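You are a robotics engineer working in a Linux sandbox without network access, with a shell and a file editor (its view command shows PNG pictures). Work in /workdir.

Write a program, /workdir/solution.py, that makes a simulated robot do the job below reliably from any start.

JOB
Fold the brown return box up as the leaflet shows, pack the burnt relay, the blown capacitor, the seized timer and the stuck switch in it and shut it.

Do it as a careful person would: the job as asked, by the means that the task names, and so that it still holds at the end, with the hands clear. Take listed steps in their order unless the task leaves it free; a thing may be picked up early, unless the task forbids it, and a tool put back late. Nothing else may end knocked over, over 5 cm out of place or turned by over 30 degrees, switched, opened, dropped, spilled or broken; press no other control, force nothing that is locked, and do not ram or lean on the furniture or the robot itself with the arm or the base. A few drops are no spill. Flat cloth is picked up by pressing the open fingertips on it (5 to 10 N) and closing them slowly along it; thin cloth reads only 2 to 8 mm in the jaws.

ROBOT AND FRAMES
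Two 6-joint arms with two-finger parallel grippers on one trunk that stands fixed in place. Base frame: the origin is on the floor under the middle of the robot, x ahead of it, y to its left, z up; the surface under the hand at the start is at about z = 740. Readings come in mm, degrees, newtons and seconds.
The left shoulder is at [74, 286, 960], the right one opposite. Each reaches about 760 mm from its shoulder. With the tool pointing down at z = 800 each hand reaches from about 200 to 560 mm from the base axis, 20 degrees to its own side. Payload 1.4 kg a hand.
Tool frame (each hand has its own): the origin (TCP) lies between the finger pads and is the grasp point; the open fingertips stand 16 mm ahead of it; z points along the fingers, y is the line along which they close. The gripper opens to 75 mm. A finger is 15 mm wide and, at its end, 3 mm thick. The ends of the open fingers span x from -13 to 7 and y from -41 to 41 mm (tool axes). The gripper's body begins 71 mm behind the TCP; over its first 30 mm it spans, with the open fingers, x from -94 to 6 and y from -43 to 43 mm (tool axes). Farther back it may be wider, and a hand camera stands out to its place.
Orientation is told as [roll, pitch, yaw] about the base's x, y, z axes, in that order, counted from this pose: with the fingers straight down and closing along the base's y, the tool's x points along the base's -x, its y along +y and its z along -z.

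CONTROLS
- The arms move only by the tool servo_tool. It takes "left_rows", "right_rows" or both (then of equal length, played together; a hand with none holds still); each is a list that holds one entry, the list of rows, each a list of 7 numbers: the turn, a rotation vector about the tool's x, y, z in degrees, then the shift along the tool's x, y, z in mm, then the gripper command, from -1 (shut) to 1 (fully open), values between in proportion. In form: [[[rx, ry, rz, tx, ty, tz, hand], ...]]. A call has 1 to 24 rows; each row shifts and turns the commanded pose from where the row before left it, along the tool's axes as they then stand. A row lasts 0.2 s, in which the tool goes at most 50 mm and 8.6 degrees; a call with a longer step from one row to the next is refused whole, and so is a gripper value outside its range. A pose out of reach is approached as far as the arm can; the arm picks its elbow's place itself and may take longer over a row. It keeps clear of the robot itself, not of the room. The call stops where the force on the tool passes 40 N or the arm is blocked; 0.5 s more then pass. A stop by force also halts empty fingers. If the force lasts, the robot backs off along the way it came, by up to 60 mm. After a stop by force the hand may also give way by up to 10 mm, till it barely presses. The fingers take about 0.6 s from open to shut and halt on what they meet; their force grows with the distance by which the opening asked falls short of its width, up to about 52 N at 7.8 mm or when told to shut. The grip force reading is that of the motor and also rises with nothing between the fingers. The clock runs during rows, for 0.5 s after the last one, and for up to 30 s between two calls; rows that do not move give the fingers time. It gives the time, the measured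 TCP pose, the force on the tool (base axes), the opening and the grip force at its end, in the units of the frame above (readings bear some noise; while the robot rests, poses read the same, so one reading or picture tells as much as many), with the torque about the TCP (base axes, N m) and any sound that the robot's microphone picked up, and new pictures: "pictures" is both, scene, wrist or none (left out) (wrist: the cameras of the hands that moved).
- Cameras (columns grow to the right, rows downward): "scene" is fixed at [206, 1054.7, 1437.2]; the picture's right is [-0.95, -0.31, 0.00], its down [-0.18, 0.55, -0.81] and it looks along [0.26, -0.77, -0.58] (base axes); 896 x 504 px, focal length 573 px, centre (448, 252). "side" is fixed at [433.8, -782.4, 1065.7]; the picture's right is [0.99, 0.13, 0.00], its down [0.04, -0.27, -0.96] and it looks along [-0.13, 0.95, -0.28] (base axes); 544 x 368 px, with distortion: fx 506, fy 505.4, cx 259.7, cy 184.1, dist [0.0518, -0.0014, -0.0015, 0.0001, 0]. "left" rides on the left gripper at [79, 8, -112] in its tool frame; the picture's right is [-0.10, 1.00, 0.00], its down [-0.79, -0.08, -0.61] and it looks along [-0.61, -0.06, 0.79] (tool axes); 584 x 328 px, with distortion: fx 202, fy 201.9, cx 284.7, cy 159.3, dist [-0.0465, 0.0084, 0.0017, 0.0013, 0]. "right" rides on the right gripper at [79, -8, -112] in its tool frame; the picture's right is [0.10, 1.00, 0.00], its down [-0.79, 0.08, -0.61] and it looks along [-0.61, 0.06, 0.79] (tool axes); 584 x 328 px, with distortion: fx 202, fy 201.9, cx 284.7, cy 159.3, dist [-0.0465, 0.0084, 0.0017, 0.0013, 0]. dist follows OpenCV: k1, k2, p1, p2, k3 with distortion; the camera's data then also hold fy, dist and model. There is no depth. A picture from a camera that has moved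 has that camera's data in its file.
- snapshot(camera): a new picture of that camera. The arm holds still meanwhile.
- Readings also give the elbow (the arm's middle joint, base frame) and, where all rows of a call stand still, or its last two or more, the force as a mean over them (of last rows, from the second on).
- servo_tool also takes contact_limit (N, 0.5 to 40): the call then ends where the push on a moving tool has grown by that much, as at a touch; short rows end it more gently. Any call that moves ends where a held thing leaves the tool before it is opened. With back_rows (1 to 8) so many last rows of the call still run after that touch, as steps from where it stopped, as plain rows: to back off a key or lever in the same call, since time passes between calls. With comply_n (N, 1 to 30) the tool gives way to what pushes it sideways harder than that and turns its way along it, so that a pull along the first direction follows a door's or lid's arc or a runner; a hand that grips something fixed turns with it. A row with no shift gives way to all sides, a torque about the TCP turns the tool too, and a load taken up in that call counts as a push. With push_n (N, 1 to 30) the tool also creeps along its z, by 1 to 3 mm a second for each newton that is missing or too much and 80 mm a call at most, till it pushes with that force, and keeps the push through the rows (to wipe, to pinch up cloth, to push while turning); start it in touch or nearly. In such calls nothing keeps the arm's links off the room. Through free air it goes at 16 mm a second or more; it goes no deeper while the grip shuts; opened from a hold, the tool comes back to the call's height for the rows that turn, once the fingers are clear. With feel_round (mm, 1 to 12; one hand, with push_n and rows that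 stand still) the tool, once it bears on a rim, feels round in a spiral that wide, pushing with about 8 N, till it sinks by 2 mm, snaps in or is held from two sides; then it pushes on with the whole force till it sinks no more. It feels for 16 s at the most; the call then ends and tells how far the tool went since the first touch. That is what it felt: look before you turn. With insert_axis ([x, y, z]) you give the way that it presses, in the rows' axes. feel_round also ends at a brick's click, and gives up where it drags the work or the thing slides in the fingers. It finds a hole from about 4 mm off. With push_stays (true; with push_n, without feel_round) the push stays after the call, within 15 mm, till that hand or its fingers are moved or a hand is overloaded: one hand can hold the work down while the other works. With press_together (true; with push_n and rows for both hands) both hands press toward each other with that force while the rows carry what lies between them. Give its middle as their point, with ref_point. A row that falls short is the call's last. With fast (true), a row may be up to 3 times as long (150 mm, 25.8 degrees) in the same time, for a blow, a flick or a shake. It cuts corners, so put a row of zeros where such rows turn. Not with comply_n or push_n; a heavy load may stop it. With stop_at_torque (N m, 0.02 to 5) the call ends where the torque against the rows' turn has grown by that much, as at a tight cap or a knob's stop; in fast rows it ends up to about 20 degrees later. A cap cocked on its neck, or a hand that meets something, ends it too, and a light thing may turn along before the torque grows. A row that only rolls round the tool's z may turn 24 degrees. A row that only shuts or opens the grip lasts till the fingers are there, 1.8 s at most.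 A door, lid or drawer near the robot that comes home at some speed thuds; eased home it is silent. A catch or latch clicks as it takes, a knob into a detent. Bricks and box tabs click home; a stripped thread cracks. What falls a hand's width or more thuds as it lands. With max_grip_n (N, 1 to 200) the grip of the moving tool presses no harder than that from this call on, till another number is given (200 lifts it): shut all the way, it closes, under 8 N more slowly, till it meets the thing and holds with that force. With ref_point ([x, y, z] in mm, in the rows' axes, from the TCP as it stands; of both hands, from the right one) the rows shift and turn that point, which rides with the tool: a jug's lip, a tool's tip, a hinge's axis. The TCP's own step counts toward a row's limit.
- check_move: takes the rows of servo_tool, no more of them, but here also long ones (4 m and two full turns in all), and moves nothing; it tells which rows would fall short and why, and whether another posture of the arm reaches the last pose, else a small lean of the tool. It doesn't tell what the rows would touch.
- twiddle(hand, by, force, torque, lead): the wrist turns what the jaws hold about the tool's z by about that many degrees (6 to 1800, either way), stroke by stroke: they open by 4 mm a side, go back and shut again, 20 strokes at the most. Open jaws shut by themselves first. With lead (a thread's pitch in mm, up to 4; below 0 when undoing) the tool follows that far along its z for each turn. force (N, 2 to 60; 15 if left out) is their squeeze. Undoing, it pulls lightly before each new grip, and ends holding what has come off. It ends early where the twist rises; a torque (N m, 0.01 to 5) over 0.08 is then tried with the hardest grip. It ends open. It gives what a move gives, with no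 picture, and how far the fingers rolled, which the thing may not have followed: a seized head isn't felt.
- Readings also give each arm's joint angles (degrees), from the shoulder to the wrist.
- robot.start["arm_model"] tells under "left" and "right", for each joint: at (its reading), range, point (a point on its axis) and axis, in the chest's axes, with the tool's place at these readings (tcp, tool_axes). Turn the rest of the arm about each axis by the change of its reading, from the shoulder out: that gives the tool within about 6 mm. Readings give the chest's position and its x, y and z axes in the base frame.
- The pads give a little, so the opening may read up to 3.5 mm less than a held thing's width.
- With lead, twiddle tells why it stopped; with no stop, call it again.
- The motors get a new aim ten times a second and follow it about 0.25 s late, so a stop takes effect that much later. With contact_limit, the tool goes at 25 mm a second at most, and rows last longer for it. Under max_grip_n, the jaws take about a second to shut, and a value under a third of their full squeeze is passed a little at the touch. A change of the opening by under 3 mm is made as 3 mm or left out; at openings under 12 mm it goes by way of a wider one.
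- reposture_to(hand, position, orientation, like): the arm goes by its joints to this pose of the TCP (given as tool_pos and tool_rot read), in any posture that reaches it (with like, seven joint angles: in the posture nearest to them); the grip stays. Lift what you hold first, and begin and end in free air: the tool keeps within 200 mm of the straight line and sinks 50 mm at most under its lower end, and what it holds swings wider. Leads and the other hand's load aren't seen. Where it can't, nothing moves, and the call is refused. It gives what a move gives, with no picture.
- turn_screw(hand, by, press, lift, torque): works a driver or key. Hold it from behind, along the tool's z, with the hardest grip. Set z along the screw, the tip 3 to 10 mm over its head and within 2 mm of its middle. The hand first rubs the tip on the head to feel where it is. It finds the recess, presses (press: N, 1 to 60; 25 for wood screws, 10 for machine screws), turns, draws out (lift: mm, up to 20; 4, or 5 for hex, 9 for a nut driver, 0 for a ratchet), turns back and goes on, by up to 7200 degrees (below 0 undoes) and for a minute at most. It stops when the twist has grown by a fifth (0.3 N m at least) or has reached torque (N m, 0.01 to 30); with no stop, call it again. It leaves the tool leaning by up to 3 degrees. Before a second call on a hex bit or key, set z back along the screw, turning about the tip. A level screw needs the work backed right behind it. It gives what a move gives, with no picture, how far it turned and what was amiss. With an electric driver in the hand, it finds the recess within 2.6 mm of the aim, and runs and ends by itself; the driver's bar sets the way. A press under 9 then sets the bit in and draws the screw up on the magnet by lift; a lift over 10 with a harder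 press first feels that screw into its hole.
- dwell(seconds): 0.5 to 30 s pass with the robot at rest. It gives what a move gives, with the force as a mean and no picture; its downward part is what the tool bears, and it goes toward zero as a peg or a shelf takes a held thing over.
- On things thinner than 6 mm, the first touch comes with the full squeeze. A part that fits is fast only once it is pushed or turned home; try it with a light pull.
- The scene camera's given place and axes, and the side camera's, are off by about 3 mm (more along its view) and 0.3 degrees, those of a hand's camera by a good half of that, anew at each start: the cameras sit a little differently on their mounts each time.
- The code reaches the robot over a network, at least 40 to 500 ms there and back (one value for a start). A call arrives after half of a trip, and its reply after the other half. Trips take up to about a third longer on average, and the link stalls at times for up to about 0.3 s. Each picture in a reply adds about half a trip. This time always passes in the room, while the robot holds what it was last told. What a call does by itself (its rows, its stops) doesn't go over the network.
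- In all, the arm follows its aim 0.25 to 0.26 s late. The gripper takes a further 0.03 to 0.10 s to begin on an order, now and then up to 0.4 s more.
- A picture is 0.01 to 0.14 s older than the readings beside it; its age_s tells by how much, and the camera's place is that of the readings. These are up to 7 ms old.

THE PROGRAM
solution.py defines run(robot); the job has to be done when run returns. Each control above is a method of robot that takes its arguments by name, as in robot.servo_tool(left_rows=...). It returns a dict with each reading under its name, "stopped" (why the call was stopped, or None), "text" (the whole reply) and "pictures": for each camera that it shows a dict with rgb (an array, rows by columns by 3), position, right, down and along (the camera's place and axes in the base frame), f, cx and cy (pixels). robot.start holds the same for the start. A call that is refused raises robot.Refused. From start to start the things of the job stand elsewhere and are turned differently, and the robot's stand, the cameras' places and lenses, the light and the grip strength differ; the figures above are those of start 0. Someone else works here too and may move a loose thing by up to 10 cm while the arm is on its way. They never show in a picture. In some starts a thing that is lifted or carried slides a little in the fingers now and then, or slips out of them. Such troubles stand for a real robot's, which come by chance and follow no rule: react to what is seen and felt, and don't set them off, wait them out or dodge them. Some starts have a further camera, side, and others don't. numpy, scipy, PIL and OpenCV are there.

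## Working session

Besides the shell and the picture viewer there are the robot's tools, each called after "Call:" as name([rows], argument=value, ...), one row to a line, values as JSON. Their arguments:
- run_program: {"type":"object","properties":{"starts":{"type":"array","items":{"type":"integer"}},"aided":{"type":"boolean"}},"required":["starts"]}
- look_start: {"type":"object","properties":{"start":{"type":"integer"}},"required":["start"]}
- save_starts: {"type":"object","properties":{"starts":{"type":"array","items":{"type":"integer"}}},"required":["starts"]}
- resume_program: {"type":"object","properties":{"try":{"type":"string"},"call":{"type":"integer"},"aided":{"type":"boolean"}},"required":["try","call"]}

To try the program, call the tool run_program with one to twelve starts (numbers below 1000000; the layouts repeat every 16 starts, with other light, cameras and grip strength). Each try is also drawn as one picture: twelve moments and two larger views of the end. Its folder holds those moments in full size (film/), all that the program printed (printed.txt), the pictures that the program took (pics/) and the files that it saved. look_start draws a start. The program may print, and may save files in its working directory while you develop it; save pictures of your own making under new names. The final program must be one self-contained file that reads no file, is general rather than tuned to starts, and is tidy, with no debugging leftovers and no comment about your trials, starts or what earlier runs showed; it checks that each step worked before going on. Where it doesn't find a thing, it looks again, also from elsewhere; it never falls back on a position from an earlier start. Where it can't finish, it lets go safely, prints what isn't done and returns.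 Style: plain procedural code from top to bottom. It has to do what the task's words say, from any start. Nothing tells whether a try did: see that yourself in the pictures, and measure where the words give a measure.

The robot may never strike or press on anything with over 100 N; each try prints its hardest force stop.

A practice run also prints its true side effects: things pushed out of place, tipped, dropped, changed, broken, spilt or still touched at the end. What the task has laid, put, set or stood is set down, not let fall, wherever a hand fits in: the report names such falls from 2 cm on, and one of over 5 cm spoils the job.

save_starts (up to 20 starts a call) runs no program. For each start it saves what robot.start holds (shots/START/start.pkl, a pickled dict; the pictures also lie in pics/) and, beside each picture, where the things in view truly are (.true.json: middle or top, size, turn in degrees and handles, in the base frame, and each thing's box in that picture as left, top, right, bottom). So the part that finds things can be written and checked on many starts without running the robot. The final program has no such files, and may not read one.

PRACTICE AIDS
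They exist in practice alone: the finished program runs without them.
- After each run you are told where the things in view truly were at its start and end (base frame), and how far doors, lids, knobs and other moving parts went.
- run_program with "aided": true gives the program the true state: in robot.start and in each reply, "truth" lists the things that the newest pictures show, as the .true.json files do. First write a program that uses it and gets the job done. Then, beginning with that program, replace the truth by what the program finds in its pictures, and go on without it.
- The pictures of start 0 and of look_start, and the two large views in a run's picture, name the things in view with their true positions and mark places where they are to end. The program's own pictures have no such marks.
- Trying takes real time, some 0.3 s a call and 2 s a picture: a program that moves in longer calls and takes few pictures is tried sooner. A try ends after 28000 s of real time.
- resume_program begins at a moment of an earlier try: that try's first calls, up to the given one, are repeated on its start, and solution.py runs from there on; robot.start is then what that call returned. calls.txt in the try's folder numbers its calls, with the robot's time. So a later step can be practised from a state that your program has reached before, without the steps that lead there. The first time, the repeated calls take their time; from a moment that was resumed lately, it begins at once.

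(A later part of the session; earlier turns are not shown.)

View /workdir/v/sh.png

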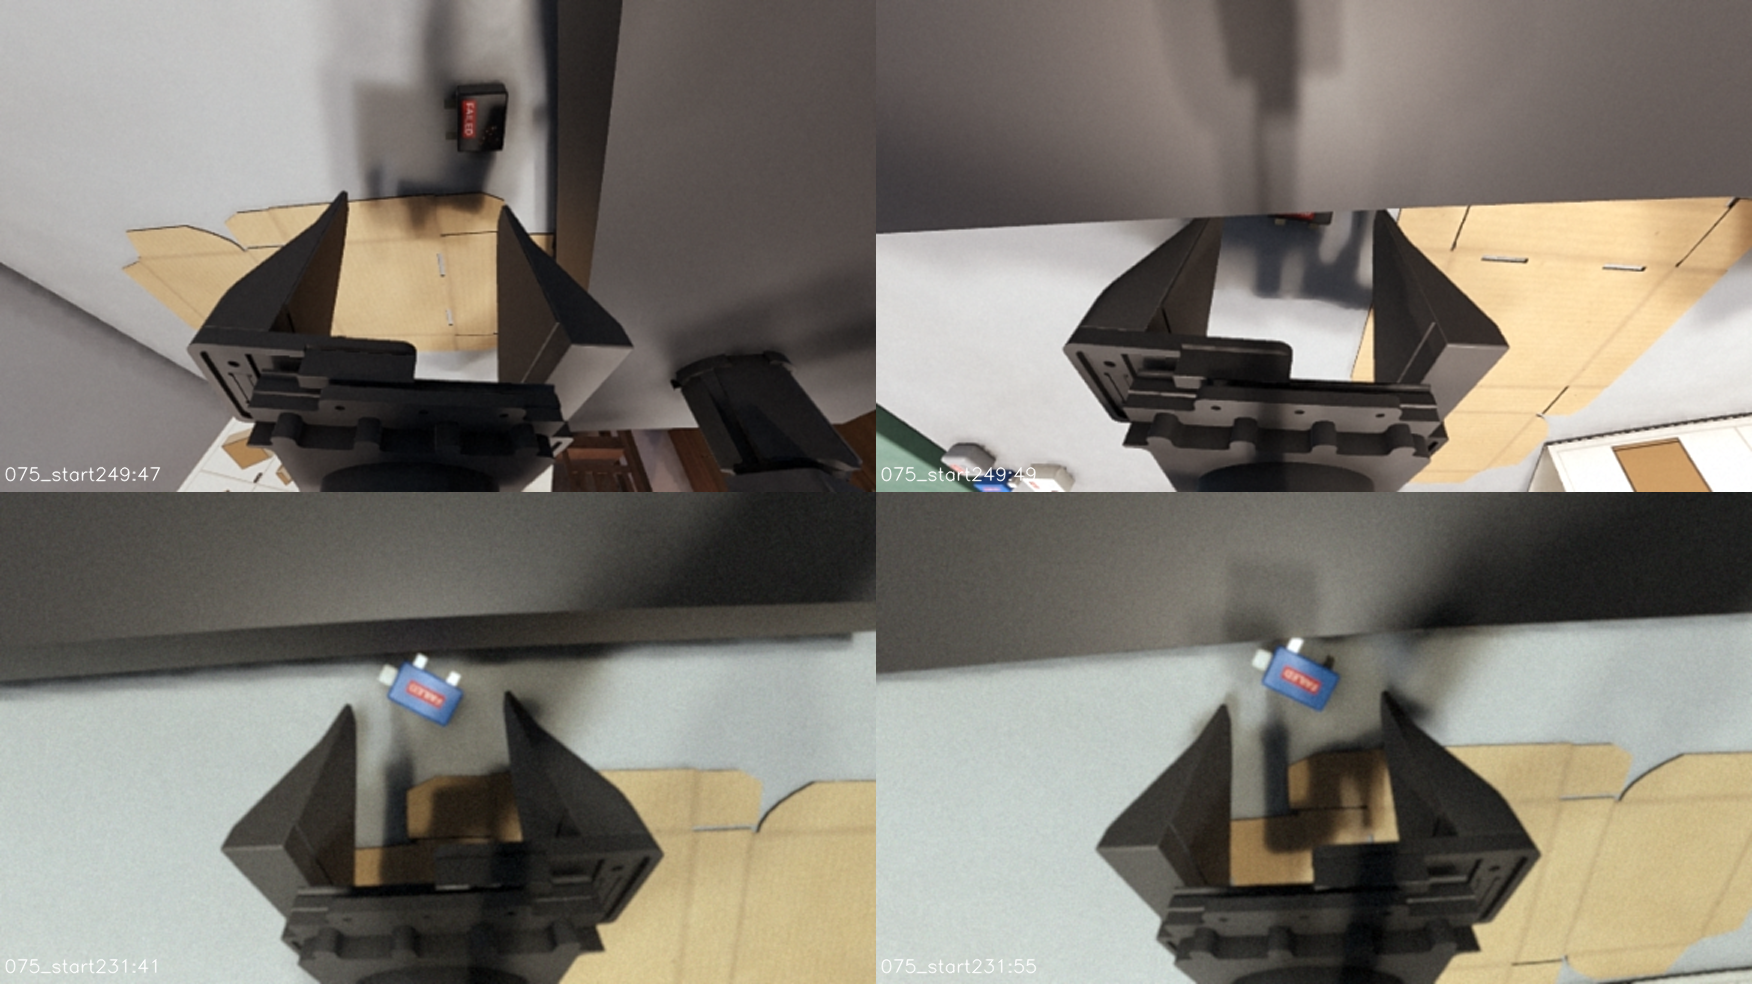

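```bash
cd /workdir && wc -l p/*.py && cat p/e_fold.py
```

```text
   357 p/a_arm.py
   245 p/b_see.py
   328 p/c_look.py
   387 p/d_parts.py
   816 p/e_fold.py
   139 p/z_debug.py
  2272 total


# ---------------------------------------------------------------- ways of handling the card

def crease(middle, out, up=UP):
    """A crease by a point of it, the way out along its flat panel, and the way in which that folds."""
    return SimpleNamespace(middle=middle, out=out, up=up, axis=np.cross(out, up), swing=np.eye(3))


def ray(K, a):
    return K.out * cos(a) + K.up * sin(a)


def arc(K, a, r):
    return K.middle + r * ray(K, a)


def polar(K, point):
    x, y = np.array([K.out, K.up]) @ (point - K.middle)
    return wrap(heading((x, y)) - 90) + 90, np.hypot(x, y)


def poise(hand, u, v, toward, work, lean=26, above=60):
    """Brings a hand over a point that it is to hold down, and the other to its place, axes and opening for work."""
    place = at(u, v, 3)
    R = across(hand, place, toward, lean, toward)
    R = swing_to_reach(hand, toward, [(place + 90 * UP, R), (place + 30 * toward, R)]) @ R
    go_both(**{hand: (place + above * UP, R, 0), OTHER[hand]: work})
    look(hand)
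    return at(u, v, 3), R


def take_wall(hand, u, v, R, newtons):
    """Grips a side wall. Gives the tool axes that it is held with."""
    before = S.heading
    go(hand, at(u, v, 28) - 50 * R[:, 2], R, 40)
    look(hand)
    place, R = at(u, v, 28), turn(UP, S.heading - before) @ R
    ahead = lag(hand)
    move(hand, [to(place + ahead - 35 * R[:, 2], R), to(place + ahead)], step=15)
    settle(hand, place)
    if not 0.8 < grip(hand, newtons) < 5 or tip(hand)[2] > place[2] + 10:
        raise Trouble('the %s hand missed the side wall' % hand)
    return R


def walls_up():
    return [side for side in HANDS[::-1] if fold(side + ' side') > 70]


def slide(station):
    """Draws the box over the table by a side wall."""
    for hand, side, v in product(HANDS[::-1], walls_up(), (0, -35, 35)):
        point, R = np.array([91.5 * SIGN[side], v]), across(hand, at(91.5 * SIGN[side], v), S.U)
        path = sliding_path(point, R, station)
        if all(reaches(hand, place + z * UP, Q) for place, Q in path for z in (0, 60)):
            break
    else:
        raise Trouble('the box is out of reach')
    rest(OTHER[hand])
    path = sliding_path(point, take_wall(hand, *point, R, 30), station)
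    ahead = lag(hand) * UP
    move(hand, [to(place + ahead, Q) for place, Q in path[1:]], step=16, swing=5)
    settle(hand, path[-1][0])
    held = opening(hand) > 0.8
    release(hand, 30, 55 * UP)
    believe(np.r_[station[:2], S.fit[2:FOLDS], station[2], S.fit[FOLDS + 1:]])
    if not held:
        raise Trouble('the box slipped from the %s hand' % hand)
    look(hand, 14, 5)


def sliding_path(point, R, station):
    """Places and axes for a hand that holds a point (u, v) of the box while that goes to a station."""
    change = station - box_pose()
    change[2] = wrap(change[2])
    return [(np.array([*placed(box_pose() + k * change, point), S.origin[2] + 28]), turn(UP, k * change[2]) @ R)
            for k in np.linspace(0, 1, 7)]


def bring(station):
    """Gets the box to a station unless it is there; after trouble, more exactly."""
    for enough in (0.9 if S.attempt and walls_up() else 1.5, 1.5, 1.5):
        if misplaced(box_pose(), station) < enough:
            return
        slide(station) if walls_up() else push_blank()
    raise Trouble('the box would not go into place')


def finger(hand, K, a):
    """Tool axes for pushing a panel over with the shut fingers. They turn with it, so as to bear on its edge."""
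    return turn(K.axis, -np.interp(a, [36, 65, 100, 130], [48, 20, -6, 12])) @ K.swing @ across(hand, K.middle, K.out)


def sweeping_start(hand, K, length, pitch=0):
    """Sets the swing that a hand needs all through folding a panel. Gives the place, axes and opening to start at."""
    for swing in sorted(range(-40, 41, 5), key=abs):
        K.swing = turn(S.U, pitch) @ turn(K.out, swing)
        if all(reaches(hand, arc(K, a, length + r), finger(hand, K, a)) for a, r in ((8, 25), (35, 70), (100, 0), (160, 25))):
            return arc(K, 0, length + 28) + 65 * UP, finger(hand, K, 0), 0
    raise Trouble('the %s hand cannot reach its work' % hand)


def get_under(hand, K, length, depth, height):
    """Feels for the table beside a panel, then slips the shut fingertips under its edge, a little above the table."""
    R, ahead = finger(hand, K, 0), lag(hand) * [1, 1, 0]
    spot = arc(K, 0, length + 22) + ahead
    move(hand, [to(spot + 15 * UP), pressing(hand, spot, R, -3 * UP)], step=14)
    K.middle[2] = tip(hand)[2]
    move(hand, [to(arc(K, 0, length + 22) + ahead + 12 * UP, R), to(arc(K, 0, length + 4) + height * UP),
                to(arc(K, 0, length - depth - 5) + height * UP)], step=12)


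def push_round(hand, K, a, r, lever, peak, push):
    """Pushes a panel on round its crease, from the angle a and the radius r. Gives these anew, and the push it took.

    The arm is soft, so it is led ahead of the panel; the holding hand tells how far the card gives way."""
    middle, held, sink = K.middle, tip(OTHER[hand]), 0
    for _ in range(14):
        b = min(a + 30, peak + 4)
        radius = lever if b > 90 else r + np.clip(lever - max(60 - b, 0) / 7 - r, -5.5, 10)
        place, onward = K.middle + radius * (cos(b) * K.out + sin(min(b, 80)) * UP), ray(K, np.clip(b + 90, 126, 173))
        move(hand, [pressing(hand, place - sink * UP, finger(hand, K, b), push * onward)], step=20)
        push = np.clip(push + 0.11 * (place - tip(hand)) @ onward, 1, 12)
        sink = np.clip(sink + 0.6 * (tip(hand) - place)[2], 0, 6) * (b > 60)
        K.middle = middle + K.out * (K.out @ (tip(OTHER[hand]) - held))
        a, r = polar(K, tip(hand))
        if a > peak - 8 or r > lever + 22:
            break
    return a, r, push


def press_flat(hand, K, lever, push, press):
    """Presses down a panel that leans over. Tells whether it went, as the finger may slide down its face instead."""
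    start, R = tip(hand), finger(hand, K, 165)
    move(hand, [pressing(hand, arc(K, b, lever), R, (push + share * (press - push)) * ray(K, b + 92))
                for b, share in ((135, 0.1), (152, 0.3), (165, 1))], step=14)
    return K.out @ (start - tip(hand)) > 5


def sweep(hand, K, length, stands, press):
    """Folds a panel that stands at an angle on round its crease, presses it flat if told to, and lets it come back."""
    push, lever = 3.8 if stands < 40 else 1.5, length - 12 - 3 * (45 < stands < 75)
    peak = np.interp(stands, [58, 70], [122, 108]) if press else 103
    K.middle[2] += 0.65 * min(S.origin[2] + 1.5 - K.middle[2], 0)
    a, r, push = push_round(hand, K, *polar(K, tip(hand)), lever, peak, push)
    if a > 60 and r > length + 1:
        path = [to(tip(hand) + 45 * UP, finger(hand, K, a))]
    else:
        if press and a > 90:
            for left in (2, 1, 0):
                if press_flat(hand, K, lever, push, press) or not left:
                    break
                K.middle = K.middle - 6 * K.out
                push = push_round(hand, K, 70, lever, lever, 122, 0.8 * push)[2]
            a = 165
        path = [to(arc(K, b, lever), finger(hand, K, a)) for b in np.linspace(a, 0.42 * a, 5)]
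        path.append(to(arc(K, 0.42 * a, length + 25)))
    move(hand, path + [to(K.middle + 35 * K.out + 105 * UP)], step=20)


def rock(end):
    """Gives the front wall (end -1) or the back wall (1) its first bend by rocking the tray over that crease."""
    for hand, s in product(HANDS[::-1], (-1, 1)):
        R = turn(S.U, 24 * end) @ across(hand, at(91.5 * s, 35 * end), S.U)
        if all(reaches(hand, *rocked(91.5 * s, end, R, a)) for a in (-8, 0, 58)):
            break
    else:
        raise Trouble('the box is out of reach')
    rest(OTHER[hand])
    R = take_wall(hand, 91.5 * s, 35 * end, R, 50)
    move(hand, [pressing(hand, *rocked(91.5 * s, end, R, a), -9 * min(1, a / 14) * UP) for a in (14, 28, 42, 55)], step=20)
    move(hand, [to(*rocked(91.5 * s, end, R, a)) for a in (36, 18, 0)], step=20)
    release(hand, 30, -55 * R[:, 2])


def rocked(u, end, R, a):
    T, pivot = turn(S.U, -a * end), at(0, 81.6 * end)
    return pivot + T @ (at(u, 35 * end, 28) - pivot), T @ R


# ---------------------------------------------------------------- the sides and their ears

def edge_axes(hand, K, lean, corner):
    """Tool axes for lifting the blank's far edge; with corner, that end of the fingertip is lowest and leads."""
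    R, end = across(hand, arc(K, 0, 212), K.out, lean), S.V * np.sign(corner)
    return turn(np.cross(UP, end), abs(corner)) @ turn(np.cross(K.out, end), abs(corner)) @ R if corner else R


def lift_edge(hand, K, R, push):
    """Lifts the flat blank by its edge, which clings to a finger's pad. Tells whether that held."""
    ref = pad(R, K.out, 70)
    spot = arc(K, 0, 247) + lag(hand) * [1, 1, 0]
    move(hand, [to(spot + 18 * UP, R), pressing(hand, spot, R, -4 * UP, ref)], ref, step=14)
    K.middle[2] = tip(hand, ref)[2]
    move(hand, [pressing(hand, arc(K, 0, 232), R, -n * K.out - 5 * UP, ref) for n in (3, push)], ref, step=10)
    r, path = polar(K, tip(hand, ref))[1], []
    for a in (0, 3, 6, 10, 16, 25, 35, 45, 56, 42, 28):
        Q = turn(K.axis, np.interp(a, [0, 35, 56], [0, 24.5, 31])) @ R
        Q = swing_to_reach(hand, Q[:, 1], [(arc(K, a, r - 40), Q)], ref, 70) @ Q
        path.append(pressing(hand, arc(K, a, r), Q, ray(K, a + 90) - push * ray(K, a), ref))
    for part in (path[:6], path[6:9]):
        move(hand, part, ref, step=20)
        if polar(K, tip(hand, ref))[1] < r - 4.5 * push:
            move(hand, [to(arc(K, 25, r + 30), R), to(arc(K, 0, 250) + 50 * UP)], ref)
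            return False
    move(hand, path[9:] + [to(arc(K, 27, r + 22), R), to(arc(K, 22, r + 50))], ref)
    return True


def bend_side(side):
    """Gives a side wall its first bend: one hand holds it down, the other tilts the rest of the blank up."""
    s, hand, name = SIGN[side], OTHER[side], side + ' side'
    bring(FLAT_STATION)
    inward = -s * S.U
    R = across(hand, at(-120 * s, 0), inward, 5)
    pin(side, *poise(side, 116 * s, 20, inward, (at(-120 * s, 0, 60), R, 70), 35, 45), 20, 3 * inward)
    look(hand)
    K = crease(at(91.5 * s, 0), -s * S.U)
    for lean, corner, push in ((5, 7, 6), (5, -7, 6), (16, 0, 6), (10, 7, 9), (10, -7, 9)):
        if lift_edge(hand, K, edge_axes(hand, K, lean, s * corner), push):
            break
    unpin(side)
    expect(name, 16)
    look(side, 14, 4, [(name, 0, 36)] + [(hand + ' side', 0, 50)] * creased(hand + ' side'))
    if fold(name) < 6:
        raise Trouble('the %s did not bend' % name)


def raise_side(side):
    """Folds a side wall far over, so that it springs back to upright."""
    s, holder, name = SIGN[side], OTHER[side], side + ' side'
    bring(FLAT_STATION)
    for press, enough in ((31, 86.5), (33, 86), (35, 85.5), (35, 84.5), (35, 80)):
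        K = crease(at(91.5 * s, 0, 1.5), s * S.U)
        pin(holder, *poise(holder, -40 * s, 0, K.out, sweeping_start(side, K, 49)), 22, 4 * K.out)
        look(side)
        K.middle = at(91.5 * s, 0, 1.5)
        get_under(side, K, 49, 10, 3)
        sweep(side, K, 49, fold(name), press)
        unpin(holder)
        expect(name, 86)
        for end in ('front', 'back'):
            expect('%s %s ear' % (side, end), -25)
        go(holder, at(25 * s, -20, 105), upright(S.heading))
        look(holder, unsure=[(name, 0, 112), (side + ' front ear', -60, 10), (side + ' back ear', -60, 10)])
        if fold(name) > enough:
            return
    raise Trouble('the %s does not stand' % name)


def ear_crease(side, end):
    s = SIGN[side]
    K = crease(at(91.5 * s, 78.3 * end, 28), end * S.V, -s * S.U)
    K.swing = swing_to_reach(side, S.U, [(arc(K, a, 42) + 52 * UP, ear_axes(K, a)) for a in (-30, 0, 50)])
    return K


def ear_axes(K, a):
    return turn(K.axis, a) @ K.swing @ upright(S.heading)


def swing_ear(hand, K, start):
    """Grips an ear and turns it inward."""
    R, ahead = ear_axes(K, max(start, -30)), lag(hand)
    move(hand, [to(arc(K, start, 38) + ahead + 35 * UP, R, 50), to(arc(K, start, 38) + ahead)], step=15)
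    if 0.8 < grip(hand, 25) < 5:
        move(hand, [pressing(hand, arc(K, a, 38), ear_axes(K, a), 1.5 * ray(K, a + 90))
                    for a in np.linspace(max(start, -30), 68, 8)[1:]], step=12)
    release(hand, 30, 45 * UP)


def pinch_ear(hand, K, start, lead):
    """Pushes an ear on round with one finger, and pinches it flat against its side wall.

    The finger widens upward, so it meets the ear by lead nearer to the crease than its tip is."""
    R = ear_axes(K, 0)
    ref = pad(R, K.up, 60)
    path = [pressing(hand, arc(K, a, np.interp(a, [start, 70], [50 - lead, 35])) + lead * K.out - 2 * UP, R,
                     (a > start) * 1.5 * ray(K, a + 90), ref) for a in np.linspace(start, 130, 7)]
    move(hand, [to(path[0][0] + 45 * UP, R, 60)], ref, step=30)
    move(hand, path, ref, step=14)
    flat = K.middle - 31 * K.out + 2 * K.up - 3 * UP
    move(hand, [to(flat + lag(hand) * [0.5, 0.5, 0], R, 0, 5), to(None, rows=2)], max_grip_n=30)
    away = flat + 8 * K.up + (42 + lead) * K.out
    move(hand, [to(flat + 8 * K.up + 6 * K.out, R, 50, 3), to(away), to(away + 50 * UP)], step=18)


def fold_ear(side, end):
    s, holder, name = SIGN[side], OTHER[side], side + (' back ear' if end > 0 else ' front ear')
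    bring(FLAT_STATION)
    K = ear_crease(side, end)
    work = arc(K, fold(name), 38) + 48 * UP, ear_axes(K, np.clip(fold(name), -30, 0)), 50
    pin(holder, *poise(holder, -42 * s, -25 * end, s * S.U, work))
    look(side, unsure=[(name, -60, 100)])
    for _ in range(3):
        if fold(name) < 10:
            swing_ear(side, ear_crease(side, end), np.interp(fold(name), [-50, -40, 10], [-48, -40, -15]))
            expect(name, 30)
        elif fold(name) < 80:
            pinch_ear(side, ear_crease(side, end), fold(name) - (35 if end > 0 else 50), 7 if end > 0 else 23)
            expect(name, 88)
        else:
            break
        look(side, unsure=[(name, -60, 100)])
    unpin(holder)
    if fold(name) < 80:
        raise Trouble('the %s does not stay in' % name)


# ---------------------------------------------------------------- the front wall

def straddling(K, v, z, gap, lean, push, down, rows=0):
    """A waypoint with the right hand's outer fingertip at v and z from the front crease, pushing in and down."""
    place = K.middle - v * K.out + (z - 1.5) * UP + gap / 2 * (UP * sin(lean) - K.out * cos(lean))
    return pressing('right', place, across('right', K.middle, K.out, lean), -push * K.out - down * UP, TIP, gap, rows)


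def stand_front():
    """Holds the floor down and stands the front wall up, with the right hand's jaws astride it. Gives its crease."""
    K = crease(at(0, -81.7, 1.5), -S.V)
    R = across('right', K.middle, K.out, 50)
    swing = swing_to_reach('right', UP, [(arc(K, 0, 135) + z * UP, R) for z in (0, 70)])
< truncated lines 332-499 >
...re=[('back wall', 0, 56)])
    wall, lid = fold('back wall'), fold('lid')
    under = behind_lid(wall, lid, 125, 18)
    under[2] = max(under[2], TABLE + 3)
    move('left', [to(under + 70 * S.V), to(under)], step=20)
    move('left', [to(behind_lid(wall + (90 - wall) * k, lid, 120, 12 - 9 * k)) for k in (0.2, 0.4, 0.6, 0.8, 1)]
         + [to(behind_lid(90, *point)) for point in ((lid, 120, 25), (0, 25, 25), (0, 20, 3), (0, 20, -18))], step=20)
    move('left', [to(at(0, 150, 80)), to(at(0, 280, 90))])
    unpin('right')
    expect('back wall', 30)
    expect('lid', 3)
    look('right', 14, 4, [('back wall', 10, 70), ('lid', 0, 36)])
    if fold('back wall') < 21:
        raise Trouble('the back wall did not come up')


# ---------------------------------------------------------------- packing and shutting

SLOTS = ((38, 32), (-38, 32), (38, -27), (-38, -27))
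LID_FOLDS = ('back wall', 'lid', 'flap')


def in_tray(place):
    return np.all(np.abs(in_box(place)[:2]) < (90, 80))


def parts_in_box():
    """Where in the box the right hand's camera sees parts, from the place that shows most of them."""
    most = []
    for u, v, z, yaw in ((-10, -15, 95, 0), (20, -35, 110, 25), (-40, 10, 105, -20)):
        if len(most) < len(PARTS):
            go('right', at(u, v, z), upright(yaw, 5), 75)
            view = look('right')
            seen = parts_near(righted(view, S.fit[3:6]), S.origin, 100, PART_TOP + 3)
            most = max(most, [in_box(part.place) for part in seen if in_tray(part.place)], key=len)
    return most


def pack_part(part):
    slot = max(SLOTS, key=lambda slot: min(apart(np.array([*slot, 0]), S.packed), 50))
    goal = at(*slot, 3)
    taken = take_part(part, [(goal, S.heading - 90, 25)], S.spots)
    if not taken:
        S.spots.append(part.place)
    elif taken[1] is not goal:
        if put_down(*taken, 65):
            S.spots.append(taken[1])
    elif carry(taken[0], at(*slot, S.level + 68), taken[2], S.level + 68):
        look(taken[0])
        if put_down(taken[0], at(*slot, 3), taken[2], 0):
            S.packed.append(np.array([*slot, 0]))


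def pack():
    bring(MAIN_STATION)
    rest('left')
    S.spots, S.parked, S.surveys = sorted(S.parked or S.spots, key=lambda spot: spot[0]), [], 0
    for _ in range(24):
        if not S.spots or len(S.packed) >= len(PARTS) and not S.surveys:
            if len(parts_in_box()) >= len(PARTS) or len(S.packed) >= len(PARTS) and S.surveys:
                return
            S.spots = [spot for spot in survey() if not in_tray(spot)]
            continue
        spot = S.spots.pop()
        seen = [part for part in inspect(spot) if not in_tray(part.place)]
        if seen and not (in_tray(spot) and apart(seen[0].place, S.spots) < 30):
            S.spots = [spot for spot in S.spots if apart(spot, [seen[0].place]) > 30]
            if len(S.packed) >= len(PARTS):
                S.packed = parts_in_box()
            pack_part(seen[0])
        elif in_tray(spot):
            S.packed.append(in_box(spot))
    raise Trouble('only %d of the parts are in the box' % len(S.packed))


def move_both(left, right, step, **options):
    """Moves the end of the left hand's lower finger, its jaws wide open, and the middle of the right hand's tips."""
    low = pad(S.command['left'][1], S.V, 75)
    play({'left': spread('left', left, low, step, 8), 'right': spread('right', right, TIP, step, 8)}, **options)


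def backing(place, lean, push=0, down=0, rows=0):
    """A waypoint with the left hand's lower fingertip at a place behind the box, pushing forward and down."""
    L = facing('left', lean)
    return pressing('left', place, L, -push * S.V - down * UP, pad(L, S.V, 75), 75, rows)


def tucking(place, lean, gap, push=0, down=0, rows=0, side=1):
    """A waypoint with the right hand's upper (side 1) or lower fingertip at a place, pushing back and down."""
    R = facing('right', lean)
    return pressing('right', place - R @ (pad(R, side * S.V, gap) - TIP), R, push * S.V - down * UP, TIP, gap, rows)


def facing(hand, lean):
    """Tool axes with the tips swung toward the box and outward, set right by the turn that the hand was seen to be off."""
    R = across(hand, S.origin, -SIGN[hand] * S.V, lean)
    return Rotation.from_rotvec(np.radians(S.askew[hand])).as_matrix() @ turn(R[:, 1], -23) @ R


def finger_end(hand, side):
    return tip(hand, pad(read_pose(hand)[1], side, opening(hand)))


def stop_axes():
    return across('right', at(0, -80), -S.V, 45)


def press_back(stop, first, *path):
    """The left hand goes along a path to press the back wall upright against the tray, which the right hand stops.

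    Gives the place where the lower finger bears on that wall."""
    R, stop = stop_axes(), stop + lag('right')
    move_both([first], [to(stop - 25 * S.V, R, 0), to(stop)], 15)
    move_both(path, [pressing('right', stop, R, 4 * S.V, rows=10)], 14)
    back = np.minimum(finger_end('left', S.V), [np.inf, np.inf, S.origin[2] + 37])
    move_both([backing(back, 41, 5, 2, 4)], [to(None)], 14)
    move_both([backing(back, 41, 1.5, 2.5, 3)], [to(stop, R, rows=3), to(stop - 50 * S.V + 20 * UP)], 25)
    expect('back wall', 90)
    return back


def stand_back():
    """Stands the back wall up with the left hand's open jaws, which come in under the lid."""
    go_both((at(0, 350, 55), facing('left', 54), 75), (at(0, -140, 75), stop_axes(), 0))
    look('right', unsure=[('back wall', 10, 90), ('lid', -12, 80)] + [('flap', 0, 76)] * bool(S.attempt))
    stop = at(0, -86, 28)
    look('left')
    return press_back(stop, *[backing(at(0, v, z), 54, push, down) for v, z, push, down in (
        (285, 14, 0, 0), (160, 30, 2, 0), (110, 35, 3, 1), (83, 35, 7, 1))])


def stand_back_again(back):
    """Stands the back wall up anew, as a push on the flap may have tilted it."""
    move('right', [to(at(0, -140, 70), stop_axes(), 0)])
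    return press_back(at(0, -86, 28), backing(back, 54, 1.5, 2.5, 3), backing(back, 54, 7, 1, 5))


def lid_tilt():
    """How far the lid leans over the tray from upright."""
    return fold('back wall') + fold('lid') - 90


def tip_lid(back, lean):
    """Leans the left hand till its upper finger holds the lid at the angle for tucking the flap. Gives that lean."""
    R = across('right', S.origin, -S.V, 65)
    for _ in range(5):
        move_both([backing(back, lean, 1.5, 2.5, 3)], [to(at(-30, -140, 70), turn(R[:, 1], -10) @ R, 75)], 25)
        expect('back wall', 90)
        expect('lid', 65)
        look('right', unsure=[('lid', 38, 84), ('flap', 0, 76)])
        if abs(lid_tilt() - 65) < 4:
            return lean
        lean += np.clip(lid_tilt() - 65, -9, 9)
    raise Trouble('the lid would not lean over')


def curl_flap(back, lean):
    """Folds a flap that stands out too straight, by pushing on its edge with the flank of the shut fingers."""
    R, edge = across('right', at(0, -80), -S.V, 0), on_panel('flap', 0, 324)
    start, end = edge - 28 * S.V - 24 * UP, on_panel('flap', 0, 324, -4, {'flap': 100}) - 8 * UP
    move('right', [to(start - 20 * S.V, R, 0), to(start)], step=20)
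    for share, push in ((0.4, 2), (0.7, 6), (0.9, 9), (0.3, 0)):
        move_both([backing(back, lean, max(push, 1.5), 2.5, 3)],
                  [pressing('right', start + share * (end - start), R, push * (S.V - 0.15 * UP), rows=3)], 12)
    move('right', [to(start - 20 * S.V)])
    expect('flap', 52)


def fold_flap_in(back, lean):
    """The right hand's upper finger folds the flap in till its lower one meets the front wall. Tells whether it did."""
    touch, ahead = on_panel('flap', 0, 283.7 + 28, -1.5), lag('right')
    move('right', [tucking(touch + ahead + share * (14 * UP - 12 * S.V), 75, 60) for share in (2, 0)], step=12)
    for share, push in ((0.3, 1.5), (0.6, 3), (0.85, 6), (1, 11)):
        folds = {name: fold(name) + share * (end - fold(name)) for name, end in zip(LID_FOLDS, (90, 67, 102))}
        place = on_panel('flap', 0, 283.7 + 28, -1.5, folds)
        move_both([backing(back, lean, max(push, 2), 2.5, 3)], [tucking(place, 75, 60, push, 0.7, 3)], 12)
    folded = flap_is_folded()
    if not folded:
        move_both([backing(back, lean, 1.5, 2.5, 4)], [tucking(touch - 30 * S.V, 75, 60, rows=4)], 15)
    return folded


def tuck_flap(back, lean):
    """Lowers the lid while the right hand's upper finger guides the flap behind the front wall."""
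    lid, lower = lid_tilt(), finger_end('right', -S.V)
    for angle, height in ((71, 75), (75, 65), (80, 57)):
        span = 15.5, max(height - in_box(finger_end('right', -S.V))[2], 16)
        jaws = heading(span), np.hypot(*span)
        move_both([backing(back, lean + lid - angle, 10, 2.5, 3)], [tucking(lower, *jaws, 10, 1.5, 3, -1)], 12)
    upper = finger_end('right', S.V)
    move_both([backing(back, lean + lid - 86, 3, 4, 4)], [tucking(upper, *jaws, 1.5, 1, 4)], 15)
    move_both([backing(back, lean + lid - 91, 2, 6, 4)],
              [tucking(upper - 25 * S.V + 3 * UP, *jaws, rows=4), to(upper - 45 * S.V + 50 * UP)], 15)
    believe(np.r_[at(0, np.clip(in_box(lower)[1] + 78, -15, 15)), S.fit[3:]])


def flap_is_folded():
    """Whether the flap's outer face shows just above the upper finger, which may slide over it or into the dark below."""
    view = take_view('right')
    nearer = S.U * np.sign(S.U @ (view.position - tip('right')))
    strip = finger_end('right', S.V) + 5 * UP + np.outer(np.arange(12, 42, 2), nearer)
    return np.median(sample(view, view.card * (view.colour.mean(2) > 0.2), strip[None])) > 0.6


def lid_is_shut():
    """Whether a picture from the front shows the lid shut rather than in one of the ways that it springs open."""
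    go('right', S.origin + [0, -210, 88], turn(UP, 90 - S.heading) @ facing('right', 55), 75, clear=0)
    go_by('right')
    view, before, fits = take_view('right'), S.fit.copy(), []
    for angles in ((90, 90, 90), (88, 64, 30), (65, 54, 50), (52, 53, 55), (50, 42, 55), (52, 50, 12)):
        for name, angle in zip(LID_FOLDS, angles):
            expect(name, angle)
        unsure = [(name, fold(name) - 10, fold(name) + 4) for name in ('lid', 'back wall', 'flap')]
        fits.append(fit_view(view, 14, 4, unsure))
    believe(before)
    fit = max(fits, key=lambda fit: merit(view, fit))
    if believable(view, fit, 0.75):
        adopt(fit, unsure)
    return believable(view, fit, 0.75) and lid_tilt() > 82


def press_rim():
    """Presses the lid home at its front rim, while the left hand lets go of it."""
    R, rim = across('right', at(0, -65), S.V), at(0, -65, 52)
    go('right', rim + 45 * UP, R, 24, clear=0)
    ahead = lag('right') * [1, 1, 0]
    move('right', [to(rim + ahead), pressing('right', rim + ahead, R, -10 * UP)], step=8)
    back = finger_end('left', S.V)
    move_both([backing(back + 5 * S.V + 5 * UP, 20), backing(back + 40 * S.V + 70 * UP, 30)], [to(None)], 15)
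    move('right', [to(rim + ahead, R), to(rim + 20 * UP, rows=3), to(rim + 60 * UP - 30 * S.V)], step=15)
    rest('left')


def shut_lid():
    if S.attempt and misplaced(box_pose(), MAIN_STATION) < 4 and lid_is_shut():
        return
    if misplaced(box_pose(), MAIN_STATION) > (2 if S.attempt else 4):
        bring(MAIN_STATION)
    back, lean = stand_back(), 41
    for least in (50, 57, 57):
        lean = tip_lid(back, lean)
        if fold('flap') < least:
            curl_flap(back, lean)
            back = stand_back_again(back)
            lean = tip_lid(back, lean)
        if fold_flap_in(back, lean):
            break
        back = stand_back_again(back)
    else:
        raise Trouble('the finger slides off the flap')
    tuck_flap(back, lean)
    press_rim()
    if not lid_is_shut():
        raise Trouble('the lid does not stay shut')


# ---------------------------------------------------------------- the job

STEPS = [('find the box', first_look), ('clear the table', clear_table),
         ('bend the left side', bend_side, 'left'), ('bend the right side', bend_side, 'right'),
         ('raise the left side', raise_side, 'left'), ('raise the right side', raise_side, 'right'),
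         ('fold in the right front ear', fold_ear, 'right', -1), ('fold in the left front ear', fold_ear, 'left', -1),
         ('fold in the right back ear', fold_ear, 'right', 1), ('fold in the left back ear', fold_ear, 'left', 1),
         ('fold the front wall', fold_front), ('bend the back wall', bend_back),
         ('fold the right wing', fold_wing, 'right'), ('fold the left wing', fold_wing, 'left'),
         ('fold the flap', fold_flap), ('raise the back wall', raise_back),
         ('pack the parts', pack), ('shut the lid', shut_lid)]
ATTEMPTS = 5


def begin(robot):
    S.robot, S.reply = robot, robot.start
    S.command = {hand: read_pose(hand) for hand in HANDS}
    S.gap = {hand: opening(hand) for hand in HANDS}
    S.twist, S.pinned, S.carrying, S.changed = dict.fromkeys(HANDS, 0), {}, None, []
    S.camera, S.compared, S.offset = 'scene', set(), {camera: np.zeros(3) for camera in ('scene', *HANDS)}
    S.creased, S.askew = np.zeros(len(PANELS), bool), dict.fromkeys(HANDS, np.zeros(3))
    S.spots, S.parked, S.packed, S.missed, S.surveys, S.clicks = [], [], [], [], 0, 0
    S.whites = {camera: [] for camera in S.offset}
    S.first_views = [make_view(camera, robot.start['pictures'][camera]) for camera in ('scene', *HANDS)]
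    believe(np.r_[430, 130, TABLE, np.zeros(3 + len(PANELS))])


def let_go():
    """Sets down what is carried, and draws both hands back from the box."""
    if S.carrying:
        S.spots.append(S.carrying[1])
        put_down(*S.carrying, 68)
    for hand in sorted(HANDS, key=lambda hand: hand in S.pinned):
        if hand in S.pinned:
            unpin(hand)
        elif tip(hand)[2] < TABLE + 85:
            move(hand, [to(tip(hand), read_pose(hand)[1])])
            release(hand, np.clip(opening(hand) + 12, 25, 75), -70 * read_pose(hand)[1][:, 2])
            if fold('back wall') > 80:      # the lid springs open
                expect('back wall', 51)
                expect('lid', 45)


def carry_out(what, step, *arguments):
    """Does a step, and starts it anew after trouble. Tells whether it got done."""
    S.changed, S.former, S.margin = [], S.fit.copy(), 10
    for S.attempt in range(ATTEMPTS):
        try:
            if S.attempt:
                let_go()
                find_again()
            step(*arguments)
            return True
        except (Trouble, S.robot.Refused) as trouble:
            print('Trouble when trying to %s: %s.' % (what, trouble))
    return False


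def run(robot):
    begin(robot)
    todo = list(STEPS)
    while todo and carry_out(*todo[0]):
        todo.pop(0)
    try:
        let_go()
        for hand in HANDS:
            rest(hand)
    except (Trouble, robot.Refused) as trouble:
        print('The hands could not be drawn back: %s.' % trouble)
    print('Not done: %s.' % ', '.join(step[0] for step in todo) if todo else 'The box is folded, packed and shut.')
```

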